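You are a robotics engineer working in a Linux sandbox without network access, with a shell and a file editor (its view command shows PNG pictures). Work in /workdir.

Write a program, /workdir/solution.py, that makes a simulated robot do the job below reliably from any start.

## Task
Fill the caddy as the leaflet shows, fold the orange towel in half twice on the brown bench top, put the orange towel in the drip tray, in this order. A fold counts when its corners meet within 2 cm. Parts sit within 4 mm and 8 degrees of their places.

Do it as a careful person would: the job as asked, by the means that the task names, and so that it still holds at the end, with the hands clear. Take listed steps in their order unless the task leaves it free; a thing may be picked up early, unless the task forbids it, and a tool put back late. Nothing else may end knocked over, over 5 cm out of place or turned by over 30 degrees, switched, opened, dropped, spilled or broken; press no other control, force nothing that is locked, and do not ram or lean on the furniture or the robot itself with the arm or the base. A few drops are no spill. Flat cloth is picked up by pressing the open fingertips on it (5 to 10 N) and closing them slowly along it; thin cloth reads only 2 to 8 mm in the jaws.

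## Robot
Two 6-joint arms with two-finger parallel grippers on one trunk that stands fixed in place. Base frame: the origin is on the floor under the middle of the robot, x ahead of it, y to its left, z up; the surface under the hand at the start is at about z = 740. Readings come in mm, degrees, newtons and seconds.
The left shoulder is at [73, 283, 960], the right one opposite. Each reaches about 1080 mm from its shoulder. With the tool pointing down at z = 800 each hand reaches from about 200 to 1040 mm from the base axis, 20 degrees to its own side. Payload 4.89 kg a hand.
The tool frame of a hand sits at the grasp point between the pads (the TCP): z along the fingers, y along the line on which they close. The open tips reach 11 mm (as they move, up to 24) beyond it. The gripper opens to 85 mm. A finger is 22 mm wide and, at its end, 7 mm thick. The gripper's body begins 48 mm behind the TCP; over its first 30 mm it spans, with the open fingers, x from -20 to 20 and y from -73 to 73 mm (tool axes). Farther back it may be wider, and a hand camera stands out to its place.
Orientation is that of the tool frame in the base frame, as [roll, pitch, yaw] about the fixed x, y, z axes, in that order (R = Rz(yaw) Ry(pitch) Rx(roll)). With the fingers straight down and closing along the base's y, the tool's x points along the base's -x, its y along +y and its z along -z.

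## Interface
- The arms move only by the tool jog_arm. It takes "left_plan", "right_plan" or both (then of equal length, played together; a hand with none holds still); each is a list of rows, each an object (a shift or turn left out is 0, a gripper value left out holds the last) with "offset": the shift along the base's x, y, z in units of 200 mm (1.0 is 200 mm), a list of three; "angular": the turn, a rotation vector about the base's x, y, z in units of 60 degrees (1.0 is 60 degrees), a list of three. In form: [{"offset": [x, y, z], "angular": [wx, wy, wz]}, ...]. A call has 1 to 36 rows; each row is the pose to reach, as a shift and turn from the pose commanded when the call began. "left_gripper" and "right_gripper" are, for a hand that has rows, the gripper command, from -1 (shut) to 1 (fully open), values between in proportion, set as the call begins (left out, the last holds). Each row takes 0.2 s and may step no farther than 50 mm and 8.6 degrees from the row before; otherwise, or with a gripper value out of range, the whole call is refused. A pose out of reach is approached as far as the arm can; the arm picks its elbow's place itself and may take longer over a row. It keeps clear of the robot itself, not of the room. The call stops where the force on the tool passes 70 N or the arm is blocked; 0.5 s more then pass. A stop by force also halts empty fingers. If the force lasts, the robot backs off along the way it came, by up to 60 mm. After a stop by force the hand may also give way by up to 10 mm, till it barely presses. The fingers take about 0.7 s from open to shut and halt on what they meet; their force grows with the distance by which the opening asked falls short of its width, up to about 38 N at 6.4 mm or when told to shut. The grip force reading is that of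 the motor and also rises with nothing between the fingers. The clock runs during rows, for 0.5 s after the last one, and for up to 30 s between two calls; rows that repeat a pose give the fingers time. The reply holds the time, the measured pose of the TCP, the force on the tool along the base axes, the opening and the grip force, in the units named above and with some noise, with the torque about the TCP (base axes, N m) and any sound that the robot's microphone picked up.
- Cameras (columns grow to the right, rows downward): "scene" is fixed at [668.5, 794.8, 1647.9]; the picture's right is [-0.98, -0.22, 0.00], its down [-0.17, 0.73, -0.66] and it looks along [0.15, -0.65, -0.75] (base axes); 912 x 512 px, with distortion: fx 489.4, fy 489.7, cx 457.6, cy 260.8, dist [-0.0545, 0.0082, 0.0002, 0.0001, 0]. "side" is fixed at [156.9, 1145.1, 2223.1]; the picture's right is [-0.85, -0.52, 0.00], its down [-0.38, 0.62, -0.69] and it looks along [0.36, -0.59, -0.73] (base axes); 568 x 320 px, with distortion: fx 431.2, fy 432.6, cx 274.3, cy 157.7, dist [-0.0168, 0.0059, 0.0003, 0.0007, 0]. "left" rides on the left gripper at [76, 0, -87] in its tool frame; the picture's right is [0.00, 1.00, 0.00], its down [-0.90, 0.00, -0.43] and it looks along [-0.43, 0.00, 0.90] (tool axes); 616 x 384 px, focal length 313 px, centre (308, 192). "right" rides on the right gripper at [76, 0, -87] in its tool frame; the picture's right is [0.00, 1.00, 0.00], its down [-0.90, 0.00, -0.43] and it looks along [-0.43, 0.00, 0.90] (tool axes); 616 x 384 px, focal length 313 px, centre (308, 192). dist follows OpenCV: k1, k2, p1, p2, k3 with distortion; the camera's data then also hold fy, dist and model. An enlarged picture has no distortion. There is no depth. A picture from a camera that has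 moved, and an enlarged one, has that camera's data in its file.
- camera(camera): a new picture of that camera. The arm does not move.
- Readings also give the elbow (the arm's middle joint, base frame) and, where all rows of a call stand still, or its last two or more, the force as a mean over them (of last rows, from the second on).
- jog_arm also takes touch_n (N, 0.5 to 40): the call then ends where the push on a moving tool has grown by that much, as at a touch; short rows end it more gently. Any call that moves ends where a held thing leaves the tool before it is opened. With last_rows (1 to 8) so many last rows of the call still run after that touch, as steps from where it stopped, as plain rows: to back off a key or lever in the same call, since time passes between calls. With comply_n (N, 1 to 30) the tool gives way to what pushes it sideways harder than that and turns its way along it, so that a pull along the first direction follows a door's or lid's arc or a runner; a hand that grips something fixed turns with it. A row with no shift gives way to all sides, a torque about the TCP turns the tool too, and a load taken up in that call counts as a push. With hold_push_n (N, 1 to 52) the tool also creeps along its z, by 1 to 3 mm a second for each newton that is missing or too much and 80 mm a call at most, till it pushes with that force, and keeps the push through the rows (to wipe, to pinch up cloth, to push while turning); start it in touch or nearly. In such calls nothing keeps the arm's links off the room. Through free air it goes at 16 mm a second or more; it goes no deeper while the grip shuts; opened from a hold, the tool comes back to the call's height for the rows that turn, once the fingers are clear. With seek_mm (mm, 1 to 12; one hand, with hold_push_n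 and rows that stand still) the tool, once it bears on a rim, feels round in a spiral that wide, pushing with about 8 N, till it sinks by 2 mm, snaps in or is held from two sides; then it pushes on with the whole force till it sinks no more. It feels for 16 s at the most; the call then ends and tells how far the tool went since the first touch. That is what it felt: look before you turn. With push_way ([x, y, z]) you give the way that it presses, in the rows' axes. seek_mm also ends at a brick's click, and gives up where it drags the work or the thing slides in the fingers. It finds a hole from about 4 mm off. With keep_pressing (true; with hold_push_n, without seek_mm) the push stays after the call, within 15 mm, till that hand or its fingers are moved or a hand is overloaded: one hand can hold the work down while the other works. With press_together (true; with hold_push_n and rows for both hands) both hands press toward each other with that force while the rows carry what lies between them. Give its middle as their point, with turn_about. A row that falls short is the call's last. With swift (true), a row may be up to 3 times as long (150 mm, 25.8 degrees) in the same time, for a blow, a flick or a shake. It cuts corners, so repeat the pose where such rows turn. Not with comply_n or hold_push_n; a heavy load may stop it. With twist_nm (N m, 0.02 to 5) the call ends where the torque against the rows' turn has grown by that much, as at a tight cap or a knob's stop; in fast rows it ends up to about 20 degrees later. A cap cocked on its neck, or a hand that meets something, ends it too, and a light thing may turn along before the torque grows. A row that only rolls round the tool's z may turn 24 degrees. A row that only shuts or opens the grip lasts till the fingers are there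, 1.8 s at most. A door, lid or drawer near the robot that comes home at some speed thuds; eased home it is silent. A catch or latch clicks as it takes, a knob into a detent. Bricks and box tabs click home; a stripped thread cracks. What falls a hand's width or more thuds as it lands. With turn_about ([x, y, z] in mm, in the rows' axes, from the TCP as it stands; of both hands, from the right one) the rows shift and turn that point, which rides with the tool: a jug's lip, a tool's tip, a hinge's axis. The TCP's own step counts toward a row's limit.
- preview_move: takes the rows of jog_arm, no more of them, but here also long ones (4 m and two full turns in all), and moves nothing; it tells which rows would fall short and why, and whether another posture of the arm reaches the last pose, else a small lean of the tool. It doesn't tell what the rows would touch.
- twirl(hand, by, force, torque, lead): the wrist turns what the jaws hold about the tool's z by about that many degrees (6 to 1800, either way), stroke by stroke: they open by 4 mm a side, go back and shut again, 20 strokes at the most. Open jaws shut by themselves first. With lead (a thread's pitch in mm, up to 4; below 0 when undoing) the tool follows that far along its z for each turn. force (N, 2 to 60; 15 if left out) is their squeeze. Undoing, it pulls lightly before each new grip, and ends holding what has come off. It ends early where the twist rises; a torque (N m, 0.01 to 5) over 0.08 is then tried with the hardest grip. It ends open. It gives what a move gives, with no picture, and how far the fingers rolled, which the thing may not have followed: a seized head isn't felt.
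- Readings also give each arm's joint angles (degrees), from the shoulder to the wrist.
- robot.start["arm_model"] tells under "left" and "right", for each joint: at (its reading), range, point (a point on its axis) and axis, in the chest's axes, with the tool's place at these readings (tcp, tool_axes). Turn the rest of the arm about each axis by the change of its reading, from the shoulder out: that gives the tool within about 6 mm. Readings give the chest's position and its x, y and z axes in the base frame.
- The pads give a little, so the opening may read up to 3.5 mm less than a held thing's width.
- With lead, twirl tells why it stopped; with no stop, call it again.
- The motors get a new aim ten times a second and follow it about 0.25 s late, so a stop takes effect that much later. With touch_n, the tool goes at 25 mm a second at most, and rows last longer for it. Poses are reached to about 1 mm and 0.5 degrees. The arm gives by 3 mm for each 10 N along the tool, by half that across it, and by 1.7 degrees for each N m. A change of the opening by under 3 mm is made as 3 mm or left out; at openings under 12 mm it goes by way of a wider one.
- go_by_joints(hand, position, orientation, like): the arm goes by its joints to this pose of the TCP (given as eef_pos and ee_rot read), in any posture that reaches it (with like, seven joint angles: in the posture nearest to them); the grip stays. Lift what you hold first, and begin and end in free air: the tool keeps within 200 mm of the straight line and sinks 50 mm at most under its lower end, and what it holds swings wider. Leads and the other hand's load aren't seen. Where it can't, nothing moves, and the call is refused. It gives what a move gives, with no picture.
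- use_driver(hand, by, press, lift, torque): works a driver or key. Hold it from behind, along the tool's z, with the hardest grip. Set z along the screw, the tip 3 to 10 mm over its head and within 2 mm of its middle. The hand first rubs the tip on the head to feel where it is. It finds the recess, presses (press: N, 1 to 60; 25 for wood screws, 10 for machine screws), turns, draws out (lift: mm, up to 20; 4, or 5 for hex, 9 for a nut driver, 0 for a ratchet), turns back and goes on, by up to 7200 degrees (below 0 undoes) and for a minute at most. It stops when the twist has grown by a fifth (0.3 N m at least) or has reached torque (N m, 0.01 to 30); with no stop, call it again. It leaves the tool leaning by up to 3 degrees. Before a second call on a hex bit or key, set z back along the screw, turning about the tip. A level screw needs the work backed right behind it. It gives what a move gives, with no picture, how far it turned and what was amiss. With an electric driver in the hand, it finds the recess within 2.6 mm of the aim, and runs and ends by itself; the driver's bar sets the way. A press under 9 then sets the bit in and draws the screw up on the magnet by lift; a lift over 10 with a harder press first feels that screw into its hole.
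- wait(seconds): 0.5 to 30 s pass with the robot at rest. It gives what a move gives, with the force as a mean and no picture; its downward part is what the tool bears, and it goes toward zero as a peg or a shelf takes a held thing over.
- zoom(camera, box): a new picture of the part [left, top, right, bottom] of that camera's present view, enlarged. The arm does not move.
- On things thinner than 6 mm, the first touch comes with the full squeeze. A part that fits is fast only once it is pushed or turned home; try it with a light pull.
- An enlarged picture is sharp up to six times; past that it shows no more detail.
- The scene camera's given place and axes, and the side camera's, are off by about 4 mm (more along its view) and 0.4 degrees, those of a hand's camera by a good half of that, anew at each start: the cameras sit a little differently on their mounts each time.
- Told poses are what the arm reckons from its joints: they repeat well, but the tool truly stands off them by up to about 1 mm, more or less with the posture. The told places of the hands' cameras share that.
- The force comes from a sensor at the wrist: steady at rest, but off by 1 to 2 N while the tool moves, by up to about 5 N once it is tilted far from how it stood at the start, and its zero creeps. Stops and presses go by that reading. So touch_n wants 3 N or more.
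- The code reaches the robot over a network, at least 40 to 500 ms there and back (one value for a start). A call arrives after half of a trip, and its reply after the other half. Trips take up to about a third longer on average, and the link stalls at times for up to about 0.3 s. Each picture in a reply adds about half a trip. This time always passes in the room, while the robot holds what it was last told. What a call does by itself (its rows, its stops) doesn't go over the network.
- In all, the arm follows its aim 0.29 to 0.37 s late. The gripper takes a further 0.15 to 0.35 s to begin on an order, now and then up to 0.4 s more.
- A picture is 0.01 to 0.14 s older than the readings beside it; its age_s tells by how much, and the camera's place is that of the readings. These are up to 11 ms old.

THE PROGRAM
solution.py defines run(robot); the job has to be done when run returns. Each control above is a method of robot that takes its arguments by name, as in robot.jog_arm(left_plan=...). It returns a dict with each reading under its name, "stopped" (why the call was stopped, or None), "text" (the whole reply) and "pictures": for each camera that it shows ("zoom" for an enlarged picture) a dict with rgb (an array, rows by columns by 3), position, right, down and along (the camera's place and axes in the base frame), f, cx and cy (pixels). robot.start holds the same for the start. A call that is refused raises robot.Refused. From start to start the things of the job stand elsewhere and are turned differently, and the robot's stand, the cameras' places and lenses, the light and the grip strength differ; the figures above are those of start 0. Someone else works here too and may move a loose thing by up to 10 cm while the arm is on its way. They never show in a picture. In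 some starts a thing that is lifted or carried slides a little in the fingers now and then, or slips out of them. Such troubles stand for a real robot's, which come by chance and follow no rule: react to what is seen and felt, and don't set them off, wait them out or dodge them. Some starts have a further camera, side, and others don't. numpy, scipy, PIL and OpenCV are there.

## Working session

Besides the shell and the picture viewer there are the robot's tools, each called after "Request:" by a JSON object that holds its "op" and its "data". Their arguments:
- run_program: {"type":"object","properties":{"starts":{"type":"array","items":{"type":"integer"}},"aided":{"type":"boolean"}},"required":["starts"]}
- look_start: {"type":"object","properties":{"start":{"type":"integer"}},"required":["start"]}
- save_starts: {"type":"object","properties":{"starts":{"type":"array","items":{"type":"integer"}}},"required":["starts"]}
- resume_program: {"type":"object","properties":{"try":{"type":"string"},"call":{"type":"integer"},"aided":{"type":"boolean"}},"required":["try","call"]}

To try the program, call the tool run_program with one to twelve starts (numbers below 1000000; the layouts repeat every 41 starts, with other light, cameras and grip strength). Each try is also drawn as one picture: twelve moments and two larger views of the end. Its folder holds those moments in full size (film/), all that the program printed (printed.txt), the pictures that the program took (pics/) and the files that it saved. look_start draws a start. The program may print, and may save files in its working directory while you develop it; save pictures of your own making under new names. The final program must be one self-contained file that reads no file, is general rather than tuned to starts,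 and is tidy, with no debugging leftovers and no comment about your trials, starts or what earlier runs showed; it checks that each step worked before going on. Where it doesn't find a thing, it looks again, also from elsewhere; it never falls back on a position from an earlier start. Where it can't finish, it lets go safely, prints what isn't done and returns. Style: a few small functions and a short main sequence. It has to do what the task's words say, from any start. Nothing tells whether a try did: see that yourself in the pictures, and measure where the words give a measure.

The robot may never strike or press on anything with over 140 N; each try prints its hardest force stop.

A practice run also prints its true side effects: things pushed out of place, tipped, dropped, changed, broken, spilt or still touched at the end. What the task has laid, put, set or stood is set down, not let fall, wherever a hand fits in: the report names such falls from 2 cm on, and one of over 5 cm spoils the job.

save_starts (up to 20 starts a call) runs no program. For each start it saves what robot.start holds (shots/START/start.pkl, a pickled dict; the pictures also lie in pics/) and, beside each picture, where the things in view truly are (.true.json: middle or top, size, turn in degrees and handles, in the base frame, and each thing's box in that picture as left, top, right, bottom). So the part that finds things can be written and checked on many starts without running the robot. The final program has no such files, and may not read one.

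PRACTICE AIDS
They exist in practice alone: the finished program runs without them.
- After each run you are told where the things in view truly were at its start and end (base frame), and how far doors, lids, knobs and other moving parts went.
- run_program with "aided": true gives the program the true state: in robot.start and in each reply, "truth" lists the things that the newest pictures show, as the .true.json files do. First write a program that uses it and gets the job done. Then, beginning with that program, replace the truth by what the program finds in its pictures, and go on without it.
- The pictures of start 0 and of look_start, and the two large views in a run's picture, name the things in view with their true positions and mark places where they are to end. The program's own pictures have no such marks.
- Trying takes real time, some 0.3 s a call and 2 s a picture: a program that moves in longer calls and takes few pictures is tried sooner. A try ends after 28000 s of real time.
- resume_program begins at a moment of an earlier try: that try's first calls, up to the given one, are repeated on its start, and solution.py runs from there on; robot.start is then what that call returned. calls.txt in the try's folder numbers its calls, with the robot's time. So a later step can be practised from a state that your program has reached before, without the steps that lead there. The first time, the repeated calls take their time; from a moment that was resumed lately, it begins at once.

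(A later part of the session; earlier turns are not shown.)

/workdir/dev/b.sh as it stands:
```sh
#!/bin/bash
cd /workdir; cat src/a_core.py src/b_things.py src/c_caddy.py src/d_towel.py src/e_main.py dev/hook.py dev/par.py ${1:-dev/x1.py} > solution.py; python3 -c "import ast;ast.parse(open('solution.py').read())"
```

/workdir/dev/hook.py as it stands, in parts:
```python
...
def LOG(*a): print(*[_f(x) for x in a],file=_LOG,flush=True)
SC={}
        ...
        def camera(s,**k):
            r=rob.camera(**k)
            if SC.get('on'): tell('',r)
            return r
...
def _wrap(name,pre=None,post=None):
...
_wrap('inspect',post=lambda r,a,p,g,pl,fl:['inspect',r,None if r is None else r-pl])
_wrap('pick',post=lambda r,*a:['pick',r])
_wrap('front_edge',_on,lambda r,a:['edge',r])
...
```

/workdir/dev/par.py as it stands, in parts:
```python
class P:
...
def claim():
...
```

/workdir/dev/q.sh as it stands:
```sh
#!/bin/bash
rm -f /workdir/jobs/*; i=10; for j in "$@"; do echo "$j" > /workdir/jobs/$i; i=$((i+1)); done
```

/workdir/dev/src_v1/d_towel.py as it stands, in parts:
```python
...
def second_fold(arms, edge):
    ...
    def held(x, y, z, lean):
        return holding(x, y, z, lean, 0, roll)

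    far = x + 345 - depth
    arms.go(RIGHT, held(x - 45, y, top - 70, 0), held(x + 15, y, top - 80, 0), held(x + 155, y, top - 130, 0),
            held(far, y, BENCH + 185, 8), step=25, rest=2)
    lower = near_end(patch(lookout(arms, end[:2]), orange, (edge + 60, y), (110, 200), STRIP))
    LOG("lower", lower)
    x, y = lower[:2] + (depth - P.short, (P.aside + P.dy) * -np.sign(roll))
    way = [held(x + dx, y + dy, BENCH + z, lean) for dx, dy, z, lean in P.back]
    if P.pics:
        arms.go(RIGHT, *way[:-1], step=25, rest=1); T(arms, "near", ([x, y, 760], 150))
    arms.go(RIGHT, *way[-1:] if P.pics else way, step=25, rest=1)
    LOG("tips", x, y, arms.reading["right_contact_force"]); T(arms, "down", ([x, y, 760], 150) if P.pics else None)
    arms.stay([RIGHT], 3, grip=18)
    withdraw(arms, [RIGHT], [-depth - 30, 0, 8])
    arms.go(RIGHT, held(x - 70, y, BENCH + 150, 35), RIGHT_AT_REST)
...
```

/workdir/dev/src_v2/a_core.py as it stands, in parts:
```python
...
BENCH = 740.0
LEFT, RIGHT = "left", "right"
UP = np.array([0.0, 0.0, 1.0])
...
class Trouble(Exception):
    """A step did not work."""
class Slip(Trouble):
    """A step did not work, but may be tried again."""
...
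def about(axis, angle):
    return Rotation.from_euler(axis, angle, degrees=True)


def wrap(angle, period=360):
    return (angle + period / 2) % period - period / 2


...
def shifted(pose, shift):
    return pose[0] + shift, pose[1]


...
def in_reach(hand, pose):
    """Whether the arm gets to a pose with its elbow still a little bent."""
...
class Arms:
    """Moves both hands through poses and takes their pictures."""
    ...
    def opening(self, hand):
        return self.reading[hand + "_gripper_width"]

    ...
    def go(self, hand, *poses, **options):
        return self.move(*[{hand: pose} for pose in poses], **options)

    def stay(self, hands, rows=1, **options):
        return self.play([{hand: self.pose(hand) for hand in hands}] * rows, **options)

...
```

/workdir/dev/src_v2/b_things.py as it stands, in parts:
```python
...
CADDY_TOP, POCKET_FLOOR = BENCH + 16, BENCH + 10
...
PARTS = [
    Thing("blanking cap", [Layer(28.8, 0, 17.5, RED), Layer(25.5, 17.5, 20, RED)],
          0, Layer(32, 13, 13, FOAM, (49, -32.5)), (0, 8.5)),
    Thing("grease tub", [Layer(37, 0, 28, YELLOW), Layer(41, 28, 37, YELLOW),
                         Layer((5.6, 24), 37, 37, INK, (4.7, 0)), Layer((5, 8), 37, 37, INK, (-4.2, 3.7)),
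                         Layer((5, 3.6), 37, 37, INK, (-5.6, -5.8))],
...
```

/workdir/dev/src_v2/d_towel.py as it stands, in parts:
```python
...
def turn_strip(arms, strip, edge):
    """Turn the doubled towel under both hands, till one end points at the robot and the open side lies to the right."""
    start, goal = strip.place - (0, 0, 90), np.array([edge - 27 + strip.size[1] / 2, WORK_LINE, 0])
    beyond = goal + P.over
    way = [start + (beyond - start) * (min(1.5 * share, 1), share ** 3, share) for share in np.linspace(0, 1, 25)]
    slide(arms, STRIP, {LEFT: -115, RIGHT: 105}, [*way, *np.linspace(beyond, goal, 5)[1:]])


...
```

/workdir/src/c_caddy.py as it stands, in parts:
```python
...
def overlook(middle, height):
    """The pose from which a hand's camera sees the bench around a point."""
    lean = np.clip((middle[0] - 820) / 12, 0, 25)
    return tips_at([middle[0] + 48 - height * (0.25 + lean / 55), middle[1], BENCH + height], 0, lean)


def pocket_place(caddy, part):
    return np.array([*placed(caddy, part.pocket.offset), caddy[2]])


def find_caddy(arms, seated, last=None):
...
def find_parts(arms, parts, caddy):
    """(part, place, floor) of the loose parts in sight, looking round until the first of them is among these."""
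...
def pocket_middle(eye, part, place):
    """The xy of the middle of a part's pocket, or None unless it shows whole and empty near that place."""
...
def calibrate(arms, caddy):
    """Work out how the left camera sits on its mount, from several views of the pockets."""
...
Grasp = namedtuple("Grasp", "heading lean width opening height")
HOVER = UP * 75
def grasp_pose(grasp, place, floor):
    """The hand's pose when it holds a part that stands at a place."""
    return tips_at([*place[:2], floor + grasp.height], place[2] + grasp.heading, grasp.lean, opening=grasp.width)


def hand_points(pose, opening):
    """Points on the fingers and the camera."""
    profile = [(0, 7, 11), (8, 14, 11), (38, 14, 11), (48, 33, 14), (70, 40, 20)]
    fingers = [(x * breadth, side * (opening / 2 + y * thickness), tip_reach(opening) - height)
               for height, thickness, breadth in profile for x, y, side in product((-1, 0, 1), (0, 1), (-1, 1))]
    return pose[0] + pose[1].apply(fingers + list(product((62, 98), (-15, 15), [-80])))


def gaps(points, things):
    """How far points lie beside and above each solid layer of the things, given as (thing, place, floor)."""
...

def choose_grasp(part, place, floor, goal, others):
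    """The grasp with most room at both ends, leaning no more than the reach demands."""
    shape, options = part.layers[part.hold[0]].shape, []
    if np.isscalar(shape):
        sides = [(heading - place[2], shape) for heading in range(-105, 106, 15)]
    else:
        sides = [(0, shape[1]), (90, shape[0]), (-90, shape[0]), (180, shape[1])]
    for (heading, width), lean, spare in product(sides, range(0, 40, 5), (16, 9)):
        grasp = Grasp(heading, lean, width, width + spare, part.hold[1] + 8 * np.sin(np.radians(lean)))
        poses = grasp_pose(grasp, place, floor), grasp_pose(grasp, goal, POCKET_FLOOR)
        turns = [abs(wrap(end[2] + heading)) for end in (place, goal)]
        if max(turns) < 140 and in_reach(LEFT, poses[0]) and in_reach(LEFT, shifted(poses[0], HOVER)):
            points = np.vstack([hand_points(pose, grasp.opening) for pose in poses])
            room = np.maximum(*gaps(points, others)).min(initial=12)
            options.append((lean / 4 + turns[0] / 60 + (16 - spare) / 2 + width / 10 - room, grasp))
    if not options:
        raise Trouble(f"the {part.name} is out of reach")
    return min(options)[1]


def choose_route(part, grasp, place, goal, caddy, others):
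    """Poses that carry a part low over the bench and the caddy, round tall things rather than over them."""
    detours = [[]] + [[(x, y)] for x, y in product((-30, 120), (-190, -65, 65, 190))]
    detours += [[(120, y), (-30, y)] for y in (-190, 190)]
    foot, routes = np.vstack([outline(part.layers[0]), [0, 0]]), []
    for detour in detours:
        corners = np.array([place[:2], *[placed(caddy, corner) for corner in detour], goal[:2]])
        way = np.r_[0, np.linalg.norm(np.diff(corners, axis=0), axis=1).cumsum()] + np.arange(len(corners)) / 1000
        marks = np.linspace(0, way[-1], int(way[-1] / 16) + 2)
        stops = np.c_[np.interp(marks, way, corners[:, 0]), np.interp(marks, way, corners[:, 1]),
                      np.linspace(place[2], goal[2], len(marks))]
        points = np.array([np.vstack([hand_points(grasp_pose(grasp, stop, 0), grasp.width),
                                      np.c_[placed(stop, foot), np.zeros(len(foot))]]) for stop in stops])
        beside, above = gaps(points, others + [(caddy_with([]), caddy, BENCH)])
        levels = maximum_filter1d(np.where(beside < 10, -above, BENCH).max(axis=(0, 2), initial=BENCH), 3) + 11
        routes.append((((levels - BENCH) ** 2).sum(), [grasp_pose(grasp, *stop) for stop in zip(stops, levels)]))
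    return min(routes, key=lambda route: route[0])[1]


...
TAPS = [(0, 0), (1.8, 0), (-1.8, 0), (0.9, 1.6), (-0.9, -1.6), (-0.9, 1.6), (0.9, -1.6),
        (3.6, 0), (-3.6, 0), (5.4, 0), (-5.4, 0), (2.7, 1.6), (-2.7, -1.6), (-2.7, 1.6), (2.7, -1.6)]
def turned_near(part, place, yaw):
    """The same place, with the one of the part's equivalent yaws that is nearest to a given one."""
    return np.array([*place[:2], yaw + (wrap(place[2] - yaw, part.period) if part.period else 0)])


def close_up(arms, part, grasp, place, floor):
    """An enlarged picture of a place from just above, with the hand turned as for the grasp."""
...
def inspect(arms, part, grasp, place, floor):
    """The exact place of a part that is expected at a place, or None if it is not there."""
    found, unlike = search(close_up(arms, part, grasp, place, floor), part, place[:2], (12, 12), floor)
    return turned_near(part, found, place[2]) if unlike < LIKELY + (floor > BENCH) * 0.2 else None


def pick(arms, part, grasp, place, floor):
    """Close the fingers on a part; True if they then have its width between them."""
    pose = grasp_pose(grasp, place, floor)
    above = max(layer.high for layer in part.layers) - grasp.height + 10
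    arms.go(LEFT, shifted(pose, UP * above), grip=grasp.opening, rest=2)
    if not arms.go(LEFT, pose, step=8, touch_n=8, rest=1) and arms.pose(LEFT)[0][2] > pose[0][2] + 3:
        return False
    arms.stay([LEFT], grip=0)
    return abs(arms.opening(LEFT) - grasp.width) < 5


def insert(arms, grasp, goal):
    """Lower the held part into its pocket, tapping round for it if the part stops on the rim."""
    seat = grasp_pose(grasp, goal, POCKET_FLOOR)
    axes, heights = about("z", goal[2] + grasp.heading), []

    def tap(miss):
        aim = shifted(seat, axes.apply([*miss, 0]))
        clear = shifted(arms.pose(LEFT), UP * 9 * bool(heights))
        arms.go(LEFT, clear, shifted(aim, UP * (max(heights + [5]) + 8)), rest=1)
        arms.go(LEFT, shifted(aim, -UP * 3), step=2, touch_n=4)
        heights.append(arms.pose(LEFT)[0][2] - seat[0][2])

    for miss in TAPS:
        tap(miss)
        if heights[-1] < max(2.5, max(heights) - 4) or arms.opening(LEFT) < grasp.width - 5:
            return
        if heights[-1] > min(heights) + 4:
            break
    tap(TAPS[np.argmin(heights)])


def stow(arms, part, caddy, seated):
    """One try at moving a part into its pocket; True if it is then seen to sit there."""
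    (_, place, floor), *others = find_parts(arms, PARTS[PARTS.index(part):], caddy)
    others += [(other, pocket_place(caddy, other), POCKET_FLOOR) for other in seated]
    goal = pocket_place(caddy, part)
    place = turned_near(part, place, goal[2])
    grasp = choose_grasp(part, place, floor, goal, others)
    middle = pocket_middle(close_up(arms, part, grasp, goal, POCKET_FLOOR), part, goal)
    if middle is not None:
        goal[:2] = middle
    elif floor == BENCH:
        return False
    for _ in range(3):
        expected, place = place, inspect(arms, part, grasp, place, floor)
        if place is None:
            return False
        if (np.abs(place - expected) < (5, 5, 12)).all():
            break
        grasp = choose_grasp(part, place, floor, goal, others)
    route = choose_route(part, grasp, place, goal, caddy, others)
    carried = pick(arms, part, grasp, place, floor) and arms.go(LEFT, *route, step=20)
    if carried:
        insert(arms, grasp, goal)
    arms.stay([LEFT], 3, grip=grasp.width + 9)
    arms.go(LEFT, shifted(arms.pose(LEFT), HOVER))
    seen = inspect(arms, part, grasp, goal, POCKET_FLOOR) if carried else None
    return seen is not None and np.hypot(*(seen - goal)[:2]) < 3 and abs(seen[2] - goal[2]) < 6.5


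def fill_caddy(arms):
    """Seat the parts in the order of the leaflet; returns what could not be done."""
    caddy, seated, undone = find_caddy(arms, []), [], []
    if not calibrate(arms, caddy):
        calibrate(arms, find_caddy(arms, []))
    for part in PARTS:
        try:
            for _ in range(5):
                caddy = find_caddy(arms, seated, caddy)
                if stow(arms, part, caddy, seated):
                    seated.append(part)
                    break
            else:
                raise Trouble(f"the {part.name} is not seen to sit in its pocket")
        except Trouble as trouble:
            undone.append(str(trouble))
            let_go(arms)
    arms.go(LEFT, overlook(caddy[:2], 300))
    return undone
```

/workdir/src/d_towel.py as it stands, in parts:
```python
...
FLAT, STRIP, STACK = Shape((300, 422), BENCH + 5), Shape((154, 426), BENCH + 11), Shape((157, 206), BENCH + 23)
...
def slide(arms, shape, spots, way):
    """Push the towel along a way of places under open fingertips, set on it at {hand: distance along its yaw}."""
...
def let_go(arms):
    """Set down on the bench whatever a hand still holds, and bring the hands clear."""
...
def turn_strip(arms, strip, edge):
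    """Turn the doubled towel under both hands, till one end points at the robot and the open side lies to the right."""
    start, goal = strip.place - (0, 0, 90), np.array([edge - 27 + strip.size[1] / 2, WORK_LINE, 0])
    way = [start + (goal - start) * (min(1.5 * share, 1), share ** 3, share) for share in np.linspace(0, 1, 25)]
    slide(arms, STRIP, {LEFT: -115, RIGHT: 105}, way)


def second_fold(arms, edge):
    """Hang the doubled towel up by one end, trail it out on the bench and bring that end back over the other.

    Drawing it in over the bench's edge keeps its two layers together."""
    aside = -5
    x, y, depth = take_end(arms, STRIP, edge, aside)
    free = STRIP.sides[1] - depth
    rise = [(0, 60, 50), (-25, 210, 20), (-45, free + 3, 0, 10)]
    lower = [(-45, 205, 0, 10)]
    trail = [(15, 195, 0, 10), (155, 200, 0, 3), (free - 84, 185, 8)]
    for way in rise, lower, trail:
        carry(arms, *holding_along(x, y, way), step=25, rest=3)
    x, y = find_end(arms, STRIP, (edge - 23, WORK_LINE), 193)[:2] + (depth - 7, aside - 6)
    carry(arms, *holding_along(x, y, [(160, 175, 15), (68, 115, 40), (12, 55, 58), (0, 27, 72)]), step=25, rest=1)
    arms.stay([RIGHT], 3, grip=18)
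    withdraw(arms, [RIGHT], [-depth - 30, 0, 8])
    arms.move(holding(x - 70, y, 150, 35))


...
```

```bash
cd /workdir && python3 - <<'E'
s=open('src/c_caddy.py').read()
def rep(a,b,n=1):
    global s
    assert s.count(a)==n,(a,s.count(a)); s=s.replace(a,b)
rep('''def choose_grasp(part, place, floor, goal, others):
    """The grasp with most room at both ends, leaning no more than the reach demands."""
''','''def choose_grasp(part, place, floor, goal, others, tried):
    """The grasp with most room at both ends, leaning no more than the reach demands.

    A part that may sit cocked in its pocket is taken across the last grasp tried, which levels it."""
''')
rep('''            options.append((lean / 4 + turns[0] / 60 + (16 - spare) / 2 + width / 10 - room, grasp))
''','''            same = np.cos(np.radians(heading - tried[-1].heading)) ** 2 if tried and floor == POCKET_FLOOR else 0
            options.append((lean / 4 + turns[0] / 60 + (16 - spare) / 2 + width / 10 + 9 * same - room, grasp))
''')
rep('''    """Lower the held part into its pocket, tapping round for it if the part stops on the rim."""
''','''    """Lower the held part into its pocket, tapping round for it if the part stops on the rim.

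    Returns how far above its seat the hand has stopped."""
''')
rep('''        if heights[-1] < max(2.5, max(heights) - 4) or arms.opening(LEFT) < grasp.width - 5:
            return
''','''        if heights[-1] < max(2.5, max(heights) - 4) or arms.opening(LEFT) < grasp.width - 5:
            return heights[-1]
''')
rep('''    tap(TAPS[np.argmin(heights)])
''','''    tap(TAPS[np.argmin(heights)])
    return heights[-1]
''')
rep('''def stow(arms, part, caddy, seated):
    """One try at moving a part into its pocket; True if it is then seen to sit there."""
''','''def stow(arms, part, caddy, seated, tried):
    """One try at moving a part into its pocket; True if it is felt to go home and is then seen to sit there."""
''')
rep("choose_grasp(part, place, floor, goal, others)","choose_grasp(part, place, floor, goal, others, tried)",2)
rep('''    if carried:
        insert(arms, grasp, goal)
''','''    home = carried and abs(insert(arms, grasp, goal)) < (2 if len(tried) < 3 else 5)
    tried.append(grasp)
''')
rep("goal, POCKET_FLOOR) if carried else None","goal, POCKET_FLOOR) if home else None")
rep('''        try:
            for _ in range(5):
                caddy = find_caddy(arms, seated, caddy)
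                if stow(arms, part, caddy, seated):''','''        tried = []
        try:
            for _ in range(6):
                caddy = find_caddy(arms, seated, caddy)
                if stow(arms, part, caddy, seated, tried):''')
open('src/c_caddy.py','w').write(s)
s=open('src/d_towel.py').read()
rep('''    way = [start + (goal - start) * (min(1.5 * share, 1), share ** 3, share) for share in np.linspace(0, 1, 25)]
    slide(arms, STRIP, {LEFT: -115, RIGHT: 105}, way)
''','''    beyond = goal + P.over
    way = [start + (beyond - start) * (min(1.5 * share, 1), share ** 3, share) for share in np.linspace(0, 1, 25)]
    slide(arms, STRIP, {LEFT: -115, RIGHT: 105}, [*way, *np.linspace(beyond, goal, 5)[1:]])
''')
rep("aside - 6)","aside + P.dy)")
open('src/d_towel.py','w').write(s)
E
cat >> dev/hook.py <<'E'
_wrap('insert',post=lambda r,*a:['felt',r])
E
cat > dev/x4.py <<'E'
_run=run; _insert=insert; _stow=stow
def stow(arms,part,caddy,seated,tried):
    SC['first']=not tried; SC['k']=SC.get('k',0)+1
    r=_stow(arms,part,caddy,seated,tried)
    if tried:
        t=[t for t in arms.robot.camera(camera=LEFT)['truth'] if t['name']==part.name]
        if t: LOG('STATE',part.name.split()[-1],int(r),round(tried[-1].heading),(t[0]['centre'][:2]-pocket_place(caddy,part)[:2]).round(1),'z',t[0]['foot_top_z'][0]-750,'tilt',t[0]['tilt'])
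    return r
def insert(arms,grasp,goal):
    if not SC['first']: return _insert(arms,grasp,goal)
    aim=shifted(grasp_pose(grasp,goal,POCKET_FLOOR),about('z',goal[2]+grasp.heading).apply([3*(-1)**(SC['k']//2),0,0]))
    arms.go(LEFT,shifted(aim,UP*13),rest=1); arms.go(LEFT,shifted(aim,-UP*3),step=2,touch_n=4); return 6
def run(robot):
    arms=Arms(robot); print(fill_caddy(arms))
E
dev/b.sh dev/x4.py; rm -f jobs/*
```

```text
(no output)
```

Request:
{"op": "run_program", "data": {"starts": [229,246,250,255], "aided": true}}

```text
start 229: the program ran to its end; ended at 1226 s after 518 calls; force stops 0; side effects: none; picture: runs/102_start229/film.png
truly, at the start (base frame, mm): mains filter middle [961.0, 246.0, 767.0], turned -66.0 degrees; grease tub middle [862.0, 505.0, 759.0], turned -100.0 degrees; blanking cap middle [849.0, 258.0, 750.0], turned -113.0 degrees; door catch middle [911.0, 252.0, 754.0], turned -101.0 degrees; sealed bearing middle [838.0, 347.0, 747.0], turned -86.0 degrees; thermostat middle [940.0, 506.0, 755.0], turned -90.0 degrees; tape reel middle [927.0, 335.0, 748.0], turned -116.0 degrees; motor brush middle [831.0, 434.0, 754.0], turned -91.0 degrees; orange towel middle [805.0, -15.0, 744.0], its own corners [[671.0, -225.0, 743.0], [944.0, -225.0, 743.0], [953.0, 192.0, 743.0], [657.0, 194.0, 744.0]], 99% lying open; brown bench top top [960.0, 0.0, 740.0], turned -90.0 degrees; drip top [869.0, -403.0, 744.0], turned -106.0 degrees; spares caddy middle [710.0, 370.0, 748.0], turned -90.0 degrees
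truly, at the end (base frame, mm): mains filter middle [800.0, 543.0, 768.0], turned -131.0 degrees; grease tub middle [774.0, 502.0, 771.0], turned -95.0 degrees; blanking cap middle [768.0, 439.0, 760.0], turned -123.0 degrees; door catch middle [761.0, 372.0, 764.0], turned -96.0 degrees; sealed bearing middle [705.0, 574.0, 757.0], turned -96.0 degrees; thermostat middle [698.0, 511.0, 765.0], turned -96.0 degrees; tape reel middle [683.0, 330.0, 759.0], turned -119.0 degrees; motor brush middle [685.0, 382.0, 764.0], turned -96.0 degrees; orange towel middle [805.0, -15.0, 744.0], its own corners [[671.0, -225.0, 743.0], [944.0, -225.0, 743.0], [953.0, 192.0, 743.0], [657.0, 194.0, 744.0]], 99% lying open; brown bench top top [960.0, 0.0, 740.0], turned -90.0 degrees; drip top [869.0, -403.0, 744.0], turned -106.0 degrees; spares caddy middle [725.0, 475.0, 748.0], turned -96.0 degrees; drip tray middle [869.0, -403.0, 752.0], turned -106.0 degrees
['the mains filter was not found standing anywhere', 'the motor brush is not seen to sit in its pocket', 'the tape reel is not seen to sit in its pocket']

start 246: the program ran to its end; ended at 1460 s after 601 calls; force stops 0; side effects: none; picture: runs/102_start246/film.png
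truly, at the start (base frame, mm): mains filter middle [948.0, 212.0, 767.0], turned -92.0 degrees; grease tub middle [856.0, 494.0, 759.0], turned -75.0 degrees; blanking cap middle [892.0, 255.0, 750.0], turned -63.0 degrees; door catch middle [957.0, 272.0, 754.0], turned -80.0 degrees; sealed bearing middle [873.0, 339.0, 747.0], turned -87.0 degrees; thermostat middle [926.0, 515.0, 755.0], turned -87.0 degrees; tape reel middle [983.0, 448.0, 748.0], turned -86.0 degrees; motor brush middle [933.0, 344.0, 754.0], turned -79.0 degrees; orange towel middle [805.0, -15.0, 744.0], its own corners [[671.0, -225.0, 743.0], [944.0, -225.0, 743.0], [953.0, 192.0, 743.0], [657.0, 194.0, 744.0]], 99% lying open; brown bench top top [960.0, 0.0, 740.0], turned -90.0 degrees; drip top [861.0, -369.0, 744.0], turned -89.0 degrees; spares caddy middle [710.0, 370.0, 748.0], turned -90.0 degrees
truly, at the end (base frame, mm): mains filter middle [747.0, 507.0, 768.0], turned -51.0 degrees; grease tub middle [761.0, 461.0, 771.0], turned -96.0 degrees; blanking cap middle [755.0, 397.0, 760.0], turned -65.0 degrees; door catch middle [749.0, 333.0, 764.0], turned -95.0 degrees; sealed bearing middle [691.0, 532.0, 757.0], turned -93.0 degrees; thermostat middle [683.0, 468.0, 765.0], turned 85.0 degrees; tape reel middle [670.0, 403.0, 775.0], turned -91.0 degrees; motor brush middle [686.0, 412.0, 764.0], turned -95.0 degrees; orange towel middle [805.0, -15.0, 744.0], its own corners [[671.0, -225.0, 743.0], [944.0, -225.0, 743.0], [953.0, 192.0, 743.0], [657.0, 194.0, 744.0]], 99% lying open; brown bench top top [960.0, 0.0, 740.0], turned -90.0 degrees; drip top [861.0, -369.0, 744.0], turned -89.0 degrees; spares caddy middle [711.0, 434.0, 748.0], turned -95.0 degrees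; drip tray middle [861.0, -369.0, 752.0], turned -89.0 degrees
['the mains filter was not found standing anywhere', 'the motor brush is not seen to sit in its pocket', 'the tape reel was not found standing anywhere']

start 250: the program ran to its end; ended at 1440 s after 590 calls; force stops 0; side effects: none; picture: runs/102_start250/film.png
truly, at the start (base frame, mm): mains filter middle [936.0, 238.0, 767.0], turned -91.0 degrees; grease tub middle [864.0, 482.0, 759.0], turned -101.0 degrees; blanking cap middle [866.0, 253.0, 750.0], turned -61.0 degrees; door catch middle [966.0, 295.0, 754.0], turned -83.0 degrees; sealed bearing middle [841.0, 338.0, 747.0], turned -80.0 degrees; thermostat middle [924.0, 496.0, 755.0], turned -91.0 degrees; tape reel middle [945.0, 386.0, 748.0], turned -63.0 degrees; motor brush middle [873.0, 420.0, 754.0], turned -85.0 degrees; orange towel middle [805.0, -15.0, 744.0], its own corners [[671.0, -225.0, 743.0], [944.0, -225.0, 743.0], [953.0, 192.0, 743.0], [657.0, 194.0, 744.0]], 99% lying open; brown bench top top [960.0, 0.0, 740.0], turned -90.0 degrees; drip top [890.0, -401.0, 744.0], turned -64.0 degrees; spares caddy middle [710.0, 370.0, 748.0], turned -90.0 degrees
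truly, at the end (base frame, mm): mains filter middle [774.0, 546.0, 777.0], turned -101.0 degrees; grease tub middle [763.0, 479.0, 772.0], turned -106.0 degrees; blanking cap middle [757.0, 418.0, 763.0], turned -67.0 degrees; door catch middle [745.0, 356.0, 764.0], turned -98.0 degrees; sealed bearing middle [696.0, 557.0, 757.0], turned -91.0 degrees; thermostat middle [686.0, 493.0, 765.0], turned -97.0 degrees; tape reel middle [672.0, 422.0, 775.0], turned -49.0 degrees; motor brush middle [683.0, 438.0, 764.0], turned -98.0 degrees; orange towel middle [805.0, -15.0, 744.0], its own corners [[671.0, -225.0, 743.0], [944.0, -225.0, 743.0], [953.0, 192.0, 743.0], [657.0, 194.0, 744.0]], 99% lying open; brown bench top top [960.0, 0.0, 740.0], turned -90.0 degrees; drip top [890.0, -401.0, 744.0], turned -64.0 degrees; spares caddy middle [712.0, 458.0, 748.0], turned -98.0 degrees; drip tray middle [890.0, -401.0, 752.0], turned -64.0 degrees
['the motor brush is not seen to sit in its pocket', 'the tape reel was not found standing anywhere']

start 255: the program ran to its end; ended at 1091 s after 456 calls; force stops 0; side effects: none; picture: runs/102_start255/film.png
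truly, at the start (base frame, mm): mains filter middle [967.0, 231.0, 767.0], turned -54.0 degrees; grease tub middle [878.0, 500.0, 759.0], turned -78.0 degrees; blanking cap middle [834.0, 274.0, 750.0], turned -89.0 degrees; door catch middle [921.0, 302.0, 754.0], turned -110.0 degrees; sealed bearing middle [857.0, 334.0, 747.0], turned -85.0 degrees; thermostat middle [954.0, 514.0, 755.0], turned -97.0 degrees; tape reel middle [948.0, 384.0, 748.0], turned -107.0 degrees; motor brush middle [835.0, 410.0, 754.0], turned -71.0 degrees; orange towel middle [805.0, -15.0, 744.0], its own corners [[671.0, -225.0, 743.0], [944.0, -225.0, 743.0], [953.0, 192.0, 743.0], [657.0, 194.0, 744.0]], 99% lying open; brown bench top top [960.0, 0.0, 740.0], turned -90.0 degrees; drip top [820.0, -398.0, 744.0], turned -79.0 degrees; spares caddy middle [710.0, 370.0, 748.0], turned -90.0 degrees
truly, at the end (base frame, mm): mains filter middle [737.0, 482.0, 768.0], turned -122.0 degrees; grease tub middle [757.0, 403.0, 768.0], turned -93.0 degrees; blanking cap middle [759.0, 338.0, 760.0], turned -90.0 degrees; door catch middle [758.0, 274.0, 767.0], turned -88.0 degrees; sealed bearing middle [678.0, 467.0, 760.0], turned -89.0 degrees; thermostat middle [681.0, 402.0, 765.0], turned 90.0 degrees; tape reel middle [692.0, 339.0, 763.0], turned -107.0 degrees; motor brush middle [681.0, 272.0, 767.0], turned -90.0 degrees; orange towel middle [805.0, -15.0, 744.0], its own corners [[671.0, -225.0, 743.0], [944.0, -225.0, 743.0], [953.0, 192.0, 743.0], [657.0, 194.0, 744.0]], 99% lying open; brown bench top top [960.0, 0.0, 740.0], turned -90.0 degrees; drip top [820.0, -398.0, 744.0], turned -79.0 degrees; spares caddy middle [710.0, 370.0, 748.0], turned -90.0 degrees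; drip tray middle [820.0, -398.0, 752.0], turned -79.0 degrees
['the blanking cap is not seen to sit in its pocket', 'the mains filter was not found standing anywhere']
```

```bash
cd /workdir && for d in runs/102_*; do echo $d; grep -E "^(STATE|felt|seats|!|    #)" $d/log.txt | sed 's/STATE //; s/tilt /T/' | awk '{printf "%s%s", $0, ($1=="felt"?" ":"\n")}' | awk '{if($3==p||$1==p) printf " => %s",$0; else printf "\n%s",$0; p=($1=="felt"?$3:$1)}' | cut -c1-220; echo; done
```

```text
runs/102_start229
 => cap 0 0 [72 -58] z -10.0 T0 => felt 0.33 cap 1 -45 [-1.5 -0.30] z 0.00 T0
tub 0 37 [0.60 -2.7] z -1.0 T8 => felt 1.3 tub 0 -56 [-0.00 -0.20] z -1.0 T8 => felt 1.4 tub 1 29 [-2.1 -0.70] z -1.0 T10
filter 0 -35 [19.2 -21] z 1.0 T90
! find_parts the mains filter was not found standing anywhere
thermostat 0 0 [1.2 -0.20] z 0.00 T12 => felt 0.39 thermostat 0 -88 [-0.10 -0.80] z 0.00 T0 => felt 0.19 thermostat 1 12 [-1.2 -1.1] z 0.00 T0
bearing 0 -45 [-1.2 1.2] z -2.0 T9 => felt -0.03 bearing 1 45 [-1.0 -0.90] z 0.00 T0
    # 604 stopped in row 7 (left hand): the held thing left the tool; the commanded pose is now the measured one
catch 0 90 [62 -10.4] z -10.0 T0 => felt -0.24 catch 1 90 [0.10 -2.3] z 0.00 T0
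brush 0 0 [2.5 -0.60] z 0.00 T27 => brush 0 0 [3.0 -0.70] z 0.00 T27 => brush 0 0 [1.6 -0.60] z 0.00 T27 => brush 0 0 [2.7 -0.90] z 0.00 T27 => brush 0 0 [2.3 -0.70] z 0.00 T27 => brush 0 0 [2.9 -0.70] z 0.00 T27
reel 0 -45 [2.9 -5.6] z -15.0 T28 => reel 0 36 [-8.5 -116] z -15.0 T28 => reel 0 37 [-7.3 -116] z -15.0 T27 => reel 0 36 [-7.7 -116] z -15.0 T27 => reel 0 36 [-7.9 -117] z -15.0 T26 => reel 0 36 [-7.7 -116] z -14.0 T26
seats caddy [725 475 -6.0]  cap:2.7,0,0  tub:3.1,1,-1T10 lter:28.8,-35,1T90 stat:1.2,0,0 ring:1.4,0,0 atch:2.7,0,0 rush:1.0,0,0 reel:116.1,0,-14T26

runs/102_start246
 => cap 0 0 [2.4 1.2] z 0.00 T0 => felt 0.33 cap 1 -90 [0.50 1.0] z 0.00 T0
tub 0 -42 [1.1 1.1] z -2.0 T12 => felt 1.9 tub 1 47 [0.20 1.0] z -3.0 T13
filter 0 49 [-17.7 -19.4] z 1.0 T89
! find_parts the mains filter was not found standing anywhere
thermostat 0 -10 [1.8 1.1] z 0.00 T12 => felt 0.19 thermostat 0 -273 [0.60 0.80] z 0.00 T0 => felt 0.59 thermostat 1 -4 [0.10 0.80] z 0.00 T0
bearing 0 30 [-1.6 -1.2] z 0.00 T8 => felt 2.5 bearing 0 -60 [1.3 -1.6] z 0.00 T8 => felt 0.17 bearing 0 31 [2.1 0.60] z 0.00 T0 => felt 0.47 bearing 0 -59 [0.90 -0.80] z 0.00 T0 => felt 3.3 bearing 0 31 [-0.10 0.30] z 0
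catch 0 -90 [1.0 -1.1] z 0.00 T7 => felt 1.2 catch 1 0 [1.4 -0.20] z 0.00 T0
brush 0 -90 [1.8 1.6] z 0.00 T9 => brush 0 -90 [1.9 1.4] z 0.00 T9 => brush 0 -90 [2.5 1.4] z 0.00 T9 => brush 0 -90 [2.0 1.8] z 0.00 T9 => brush 0 -90 [1.8 1.8] z 0.00 T9 => brush 0 -90 [2.0 1.9] z 0.00 T9
reel 0 -45 [2.2 -1.2] z 5.0 T11 => felt 11.6 reel 0 -42 [-1.0 5.8] z 4.0 T18 => felt 13.6 reel 0 36 [-5.8 -0.90] z -6.0 T50
! find_parts the tape reel was not found standing anywhere
seats caddy [711 434 -5.0]  cap:2.0,0,0  tub:2.0,-1,-1T10 lter:29.1,44,1T89 stat:1.7,0,0 ring:1.9,0,0 atch:2.4,0,0 rush:73.7,0,0 reel:8.9,0,-6T50

runs/102_start250
 => cap 0 0 [-0.60 0.40] z -2.0 T13 => felt 0.53 cap 1 -90 [0.80 0.60] z -2.0 T14
tub 0 66 [-2.9 -0.40] z -1.0 T10 => felt 0.97 tub 1 -37 [-2.5 0.90] z -1.0 T10
filter 0 44 [-0.30 1.0] z 0.00 T0 => felt 0.43 filter 0 -50 [-0.30 0.40] z 0.00 T0 => felt -0.07 filter 1 45 [-0.70 0.70] z 0.00 T0
thermostat 0 -1 [0.20 -0.10] z 0.00 T12 => felt 1.8 thermostat 0 -82 [-0.60 -0.30] z 0.00 T0 => felt -0.31 thermostat 1 9 [-1.4 0.20] z 0.00 T0
bearing 0 -45 [-3.0 3.4] z -2.0 T10 => felt -0.23 bearing 1 45 [-0.60 0.60] z 0.00 T0
catch 0 -90 [-0.70 0.80] z 0.00 T7 => felt 1.2 catch 1 0 [-1.6 -0.40] z 0.00 T7
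brush 0 -90 [-1.1 3.9] z 0.00 T9 => brush 0 -90 [-0.60 3.9] z 0.00 T9 => brush 0 -90 [-1.4 3.9] z 0.00 T9 => brush 0 -90 [-0.80 3.8] z 0.00 T9 => brush 0 -90 [-1.0 3.5] z 0.00 T9 => brush 0 -90 [-1.2 3.7] z 0.00 T9
reel 0 -45 [0.80 -1.2] z 3.0 T11 => felt 9.1 reel 0 -43 [-4.0 10.6] z 3.0 T11 => felt 13.5 reel 0 37 [-2.4 -3.1] z -1.0 T28 => felt 9.9 reel 0 38 [-6.3 -5.8] z -4.0 T47
! find_parts the tape reel was not found standing anywhere
seats caddy [712 458 -8.0]  cap:1.4,0,-2T14  tub:4.8,-8,-1T11 lter:1.7,-3,0 stat:1.8,1,0 ring:1.7,0,0 atch:2.4,0,0 rush:73.7,0,0 reel:10.1,0,-4T47

runs/102_start255

cap 0 30 [-0.40 -0.30] z -1.0 T11 => cap 0 30 [-0.00 -0.10] z -1.0 T11 => cap 0 30 [-1.1 -0.30] z -1.0 T11 => cap 0 30 [-1.0 -0.90] z -1.0 T11 => cap 0 30 [-1.0 -0.60] z -1.0 T11 => cap 0 30 [-0.60 -0.10] z -1.0 T11
tub 0 -8 [-1.8 1.0] z -2.0 T12 => felt 0.37 tub 1 77 [-1.8 -0.20] z -2.0 T9
filter 0 -37 [-25 15.0] z 1.0 T89
! find_parts the mains filter was not found standing anywhere
thermostat 0 7 [-3.1 0.90] z 0.00 T12 => felt 0.59 thermostat 0 278 [-0.50 -0.10] z -1.0 T10 => felt 0.29 thermostat 0 4 [-1.1 0.30] z 0.00 T0 => felt -0.11 thermostat 1 96 [0.00 -0.50] z 0.00 T0
bearing 0 -45 [-3.1 3.4] z -2.0 T11 => felt 2.0 bearing 1 45 [-1.2 -0.40] z -1.0 T8
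catch 0 90 [-1.3 1.4] z 0.00 T7 => felt 0.08 catch 1 0 [-2.3 0.70] z 0.00 T7
brush 0 0 [-5.0 2.7] z 6.0 T0 => felt 0.42 brush 1 90 [-0.10 -1.9] z 0.00 T9
reel 0 -45 [1.5 -0.70] z -1.0 T6 => felt 2.4 reel 0 45 [5.8 4.6] z -2.0 T11 => felt 0.23 reel 1 -45 [10.8 2.2] z -2.0 T10
seats caddy [710 370 0.00]  cap:0.5,0,0  tub:2.1,-3,0 lter:26.3,-32,1T89 stat:0.7,0,0 ring:2.5,0,0T8 atch:1.8,2,0T7 rush:0.7,0,0T9 reel:11.6,0,-2T10
```

```bash
cd /workdir && for s in 246 229; do echo "--- $s"; awk '/===== motor/{c++} c>=1' runs/102_start$s/log.txt | grep -vE "^  touch" | tr '\n' ';' | sed 's/=====/\n==/g; s/grasp //g; s/inspect/in/g; s/stowed False;//g; s/STATE[^;]*;//g' | cut -c1-260 | sed -n '2,3p;7,9p'; done
```

```text
--- 246
== motor brush 916;parts rush@931,343 reel@981,448;[-90 0 16 32 7.5];in [932 343 11.0] [1.1 -0.60 -0.19];grip 15.9;pick True;caddy [708 370 -0.10];
== motor brush 954;parts rush@882,561 reel@981,448;[-90 0 16 32 7.5];caddy [707 370 -0.19];
== motor brush 1199;parts rush@879,560 reel@981,448;[-90 0 16 32 7.5];caddy [707 370 -0.29];
== tape reel 1260;parts reel@981,448;[-45 5 55 71 8.7];in [982 447 -0.29] [0.60 -0.30 0.00];grip 54;pick True;caddy [709 399 -2.8];
== tape reel 1298;parts reel@679,334;[-42 0 55 71 8.0];in [680 333 -2.8] [1.6 -0.70 0.00];grip 54;pick True;felt 11.6;caddy [708 433 -5.9];
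--- 229
== motor brush 647;parts rush@832,436 reel@928,336;[0 0 40 56 7.5];in [832 436 -1.7] [0.20 -1.0 0.35];grip 40;pick True;caddy [709 371 -0.57];
== motor brush 682;parts rush@888,564 reel@927,336;[-90 0 16 32 7.5];in None None;caddy [710 371 0.00];
== motor brush 926;parts rush@889,566 reel@927,336;[-90 0 16 32 7.5];in None None;caddy [710 371 -0.24];
== tape reel 991;parts reel@927,336;[-45 0 55 71 8.0];in [928 336 -0.24] [0.50 -0.30 0.00];grip 54;pick True;caddy [725 477 -6.5];
== tape reel 1025;parts reel@685,335;[36 0 55 71 8.0];in [685 333 -6.5] [0.40 -1.5 0.00];pick False;caddy [723 476 -6.6];
```

```bash
cd /workdir && python3 - <<'E'
s=open('src/c_caddy.py').read()
def rep(a,b,n=1):
    global s
    assert s.count(a)==n,(a,s.count(a)); s=s.replace(a,b)
a=s.index('def choose_grasp'); b=s.index('def choose_route')
s=s[:a]+'''def choose_grasp(part, ends, others):
    """The grasp with most room at both ends, given as (place, floor), leaning no more than the reach demands."""
    shape, options, yaw = part.layers[part.hold[0]].shape, [], ends[0][0][2]
    if np.isscalar(shape):
        sides = [(heading - yaw, shape) for heading in range(-105, 106, 15)]
    else:
        sides = [(0, shape[1]), (90, shape[0]), (-90, shape[0]), (180, shape[1])]
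    for (heading, width), lean, spare in product(sides, range(0, 40, 5), (16, 9)):
        grasp = Grasp(heading, lean, width, width + spare, part.hold[1] + 8 * np.sin(np.radians(lean)))
        poses = [grasp_pose(grasp, *end) for end in ends]
        turns = [abs(wrap(place[2] + heading)) for place, _ in ends]
        if max(turns) < 140 and all(in_reach(LEFT, shifted(*stop)) for stop in product(poses, (0, HOVER))):
            points = np.vstack([hand_points(pose, grasp.opening) for pose in poses])
            room = np.maximum(*gaps(points, others)).min(initial=12)
            options.append((lean / 4 + turns[0] / 60 + (16 - spare) / 2 + width / 10 - room, grasp))
    if not options:
        raise Trouble(f"the {part.name} is out of reach")
    return min(options)[1]


'''+s[b:]
a=s.index('def pick(')
s=s[:a]+'''def holds(arms, grasp):
    return abs(arms.opening(LEFT) - grasp.width) < 5


def release(arms, grasp):
    arms.stay([LEFT], 3, grip=grasp.width + 9)
    arms.go(LEFT, shifted(arms.pose(LEFT), HOVER))


def take(arms, part, grasp, ends, others):
    """Look closely at a part and close the fingers on it; returns the grasp and the part's exact place."""
    place, floor = ends[0]
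    for _ in range(3):
        expected, place = place, inspect(arms, part, grasp, place, floor)
        if place is None:
            raise Slip(f"the {part.name} is not where it was seen")
        if (np.abs(place - expected) < (5, 5, 12)).all():
            break
        grasp = choose_grasp(part, [(place, floor), ends[1]], others)
    pose = grasp_pose(grasp, place, floor)
    above = max(layer.high for layer in part.layers) - grasp.height + 10
    arms.go(LEFT, shifted(pose, UP * above), grip=grasp.opening, rest=2)
    if arms.go(LEFT, pose, step=8, touch_n=8, rest=1) or arms.pose(LEFT)[0][2] < pose[0][2] + 3:
        arms.stay([LEFT], grip=0)
        if holds(arms, grasp):
            return grasp, place
    release(arms, grasp)
    raise Slip(f"the fingers did not close on the {part.name}")


def touch_down(arms, pose, clearance):
    """Lower the held part toward a pose till it touches; returns how far above the pose that is."""
    arms.go(LEFT, shifted(pose, UP * clearance), rest=1)
    arms.go(LEFT, shifted(pose, -UP * 7), step=2, touch_n=4)
    return arms.pose(LEFT)[0][2] - pose[0][2]


def insert(arms, grasp, goal, tolerance):
    """Lower the held part into its pocket, tapping round if it stops on the rim; True if it reaches the bottom."""
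    seat, axes, height = grasp_pose(grasp, goal, POCKET_FLOOR), about("z", goal[2] + grasp.heading), 0
    for miss in TAPS:
        height = touch_down(arms, shifted(seat, axes.apply([*miss, 0])), max(height, 5) + 8)
        if abs(height) < tolerance or not holds(arms, grasp):
            return holds(arms, grasp)
        arms.go(LEFT, shifted(arms.pose(LEFT), UP * 9))
    return False


def stow(arms, part, caddy, spots):
    """One try at moving a part into its pocket; True if it is felt to go home and is then seen to sit there.

    A part that does not go home, or lies on the caddy, is stood on the last of the spots where it was taken from."""
    number, pocket = PARTS.index(part), pocket_place(caddy, part)
    (_, place, floor), *others = find_parts(arms, PARTS[number:], caddy)
    others += [(other, pocket_place(caddy, other), POCKET_FLOOR) for other in PARTS[:number]]
    fresh, home = floor == BENCH or not spots, False
    ends = (turned_near(part, place, pocket[2]), floor), (pocket, POCKET_FLOOR) if fresh else (spots[-1], BENCH)
    grasp = choose_grasp(part, ends, others)
    if fresh:
        middle = pocket_middle(close_up(arms, part, grasp, pocket, POCKET_FLOOR), part, pocket)
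        if middle is None:
            return False
        pocket[:2] = middle
    grasp, place = take(arms, part, grasp, ends, others)
    if fresh:
        spots.append(place)
        carried = arms.go(LEFT, *choose_route(part, grasp, place, pocket, caddy, others), step=20)
        home, place = carried and insert(arms, grasp, pocket, 1.8 if len(spots) < 4 else 4.5), pocket
    if not home and holds(arms, grasp):
        if arms.go(LEFT, *choose_route(part, grasp, place, spots[-1], caddy, others), step=20):
            touch_down(arms, grasp_pose(grasp, spots[-1], BENCH), 11)
    release(arms, grasp)
    seen = inspect(arms, part, grasp, pocket, POCKET_FLOOR) if home else None
    return seen is not None and np.hypot(*(seen - pocket)[:2]) < 3 and abs(seen[2] - pocket[2]) < 6.5


def seat(arms, part, caddy, seated):
    """Try till a part sits in its pocket; returns where the caddy then is."""
    spots = []
    for _ in range(7):
        caddy = find_caddy(arms, seated, caddy)
        with suppress(Slip):
            if stow(arms, part, caddy, spots):
                return caddy
    raise Trouble(f"the {part.name} is not seen to sit in its pocket")


def fill_caddy(arms):
    """Seat the parts in the order of the leaflet; returns what could not be done."""
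    caddy, seated, undone = find_caddy(arms, []), [], []
    if not calibrate(arms, caddy):
        calibrate(arms, find_caddy(arms, []))
    for part in PARTS:
        try:
            caddy = seat(arms, part, caddy, seated)
            seated.append(part)
        except Trouble as trouble:
            undone.append(str(trouble))
            let_go(arms)
    arms.go(LEFT, overlook(caddy[:2], 300))
    return undone
'''
s=s.replace('''    seat, axes, height = grasp_pose(grasp, goal, POCKET_FLOOR), about''','''    bottom, axes, height = grasp_pose(grasp, goal, POCKET_FLOOR), about''').replace("shifted(seat, axes.apply","shifted(bottom, axes.apply")
open('src/c_caddy.py','w').write(s)
h=open('dev/hook.py').read().replace("_wrap('pick',post=lambda r,*a:['pick',r])","_wrap('take',post=lambda r,*a:['pick True'])").replace("_wrap('insert',post=lambda r,*a:['felt',r])","_wrap('touch_down',post=lambda r,*a:['felt',r])")
open('dev/hook.py','w').write(h)
E
cat > dev/x4.py <<'E'
_insert=insert; _stow=stow
def stow(arms,part,caddy,spots):
    SC['first']=not spots; SC['mode']=(PARTS.index(part)+P.phase)%3; SC['name']=part.name
    try: r=_stow(arms,part,caddy,spots)
    except Slip: r=False
    t=[t for t in arms.robot.camera(camera=LEFT)['truth'] if t['name']==part.name]
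    if t: LOG('STATE',part.name.split()[-1],'m%d'%SC['mode'],int(r),(t[0]['centre'][:2]-pocket_place(caddy,part)[:2]).round(1),'T%d'%t[0]['tilt'])
    return r
def insert(arms,grasp,goal,tol):
    if not SC['first']: return _insert(arms,grasp,goal,tol)
    ax=about('z',goal[2]+grasp.heading)
    if SC['mode']==0: return _insert(arms,grasp,goal+ax.apply([3,0,0]),tol)
    if SC['mode']==1 or 'filter' in SC['name']:
        global TAPS
        keep=TAPS; TAPS=TAPS[:3]; r=_insert(arms,grasp,goal+ax.apply([-7,0,0]),tol); TAPS=keep; return r
    touch_down(arms,shifted(grasp_pose(grasp,goal,POCKET_FLOOR),ax.apply([-3,0,0])),13); arms.stay([LEFT],3,grip=grasp.width+9); return False
def run(robot):
    claim(); arms=Arms(robot); print(fill_caddy(arms))
E
cat > dev/tst.sh <<'E'
for d in /workdir/runs/$1_*; do echo ${d##*/}; grep -E "^(STATE|felt|seats|!|    #|=====)" $d/log.txt | python3 -c "
import sys
o='';last=''
for l in sys.stdin:
    w=l.split()
    if w[0]=='=====':
        if w[1]!=last: o+='\n'+w[-2]+':'
        else: o+=' |'
        last=w[1]
    elif w[0]=='felt': o+=' %.1f'%float(w[1])
    elif w[0]=='STATE': o+=' >'+' '.join(w[2:])
    elif w[0]=='seats': o+='\n'+l[6:].strip()
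    else: o+=' {'+l.strip()[:70]+'}'
print(o[1:])"; done
E
chmod +x dev/tst.sh; dev/b.sh dev/x4.py; dev/q.sh phase=0 phase=1 phase=2
```

```text
(no output)
```

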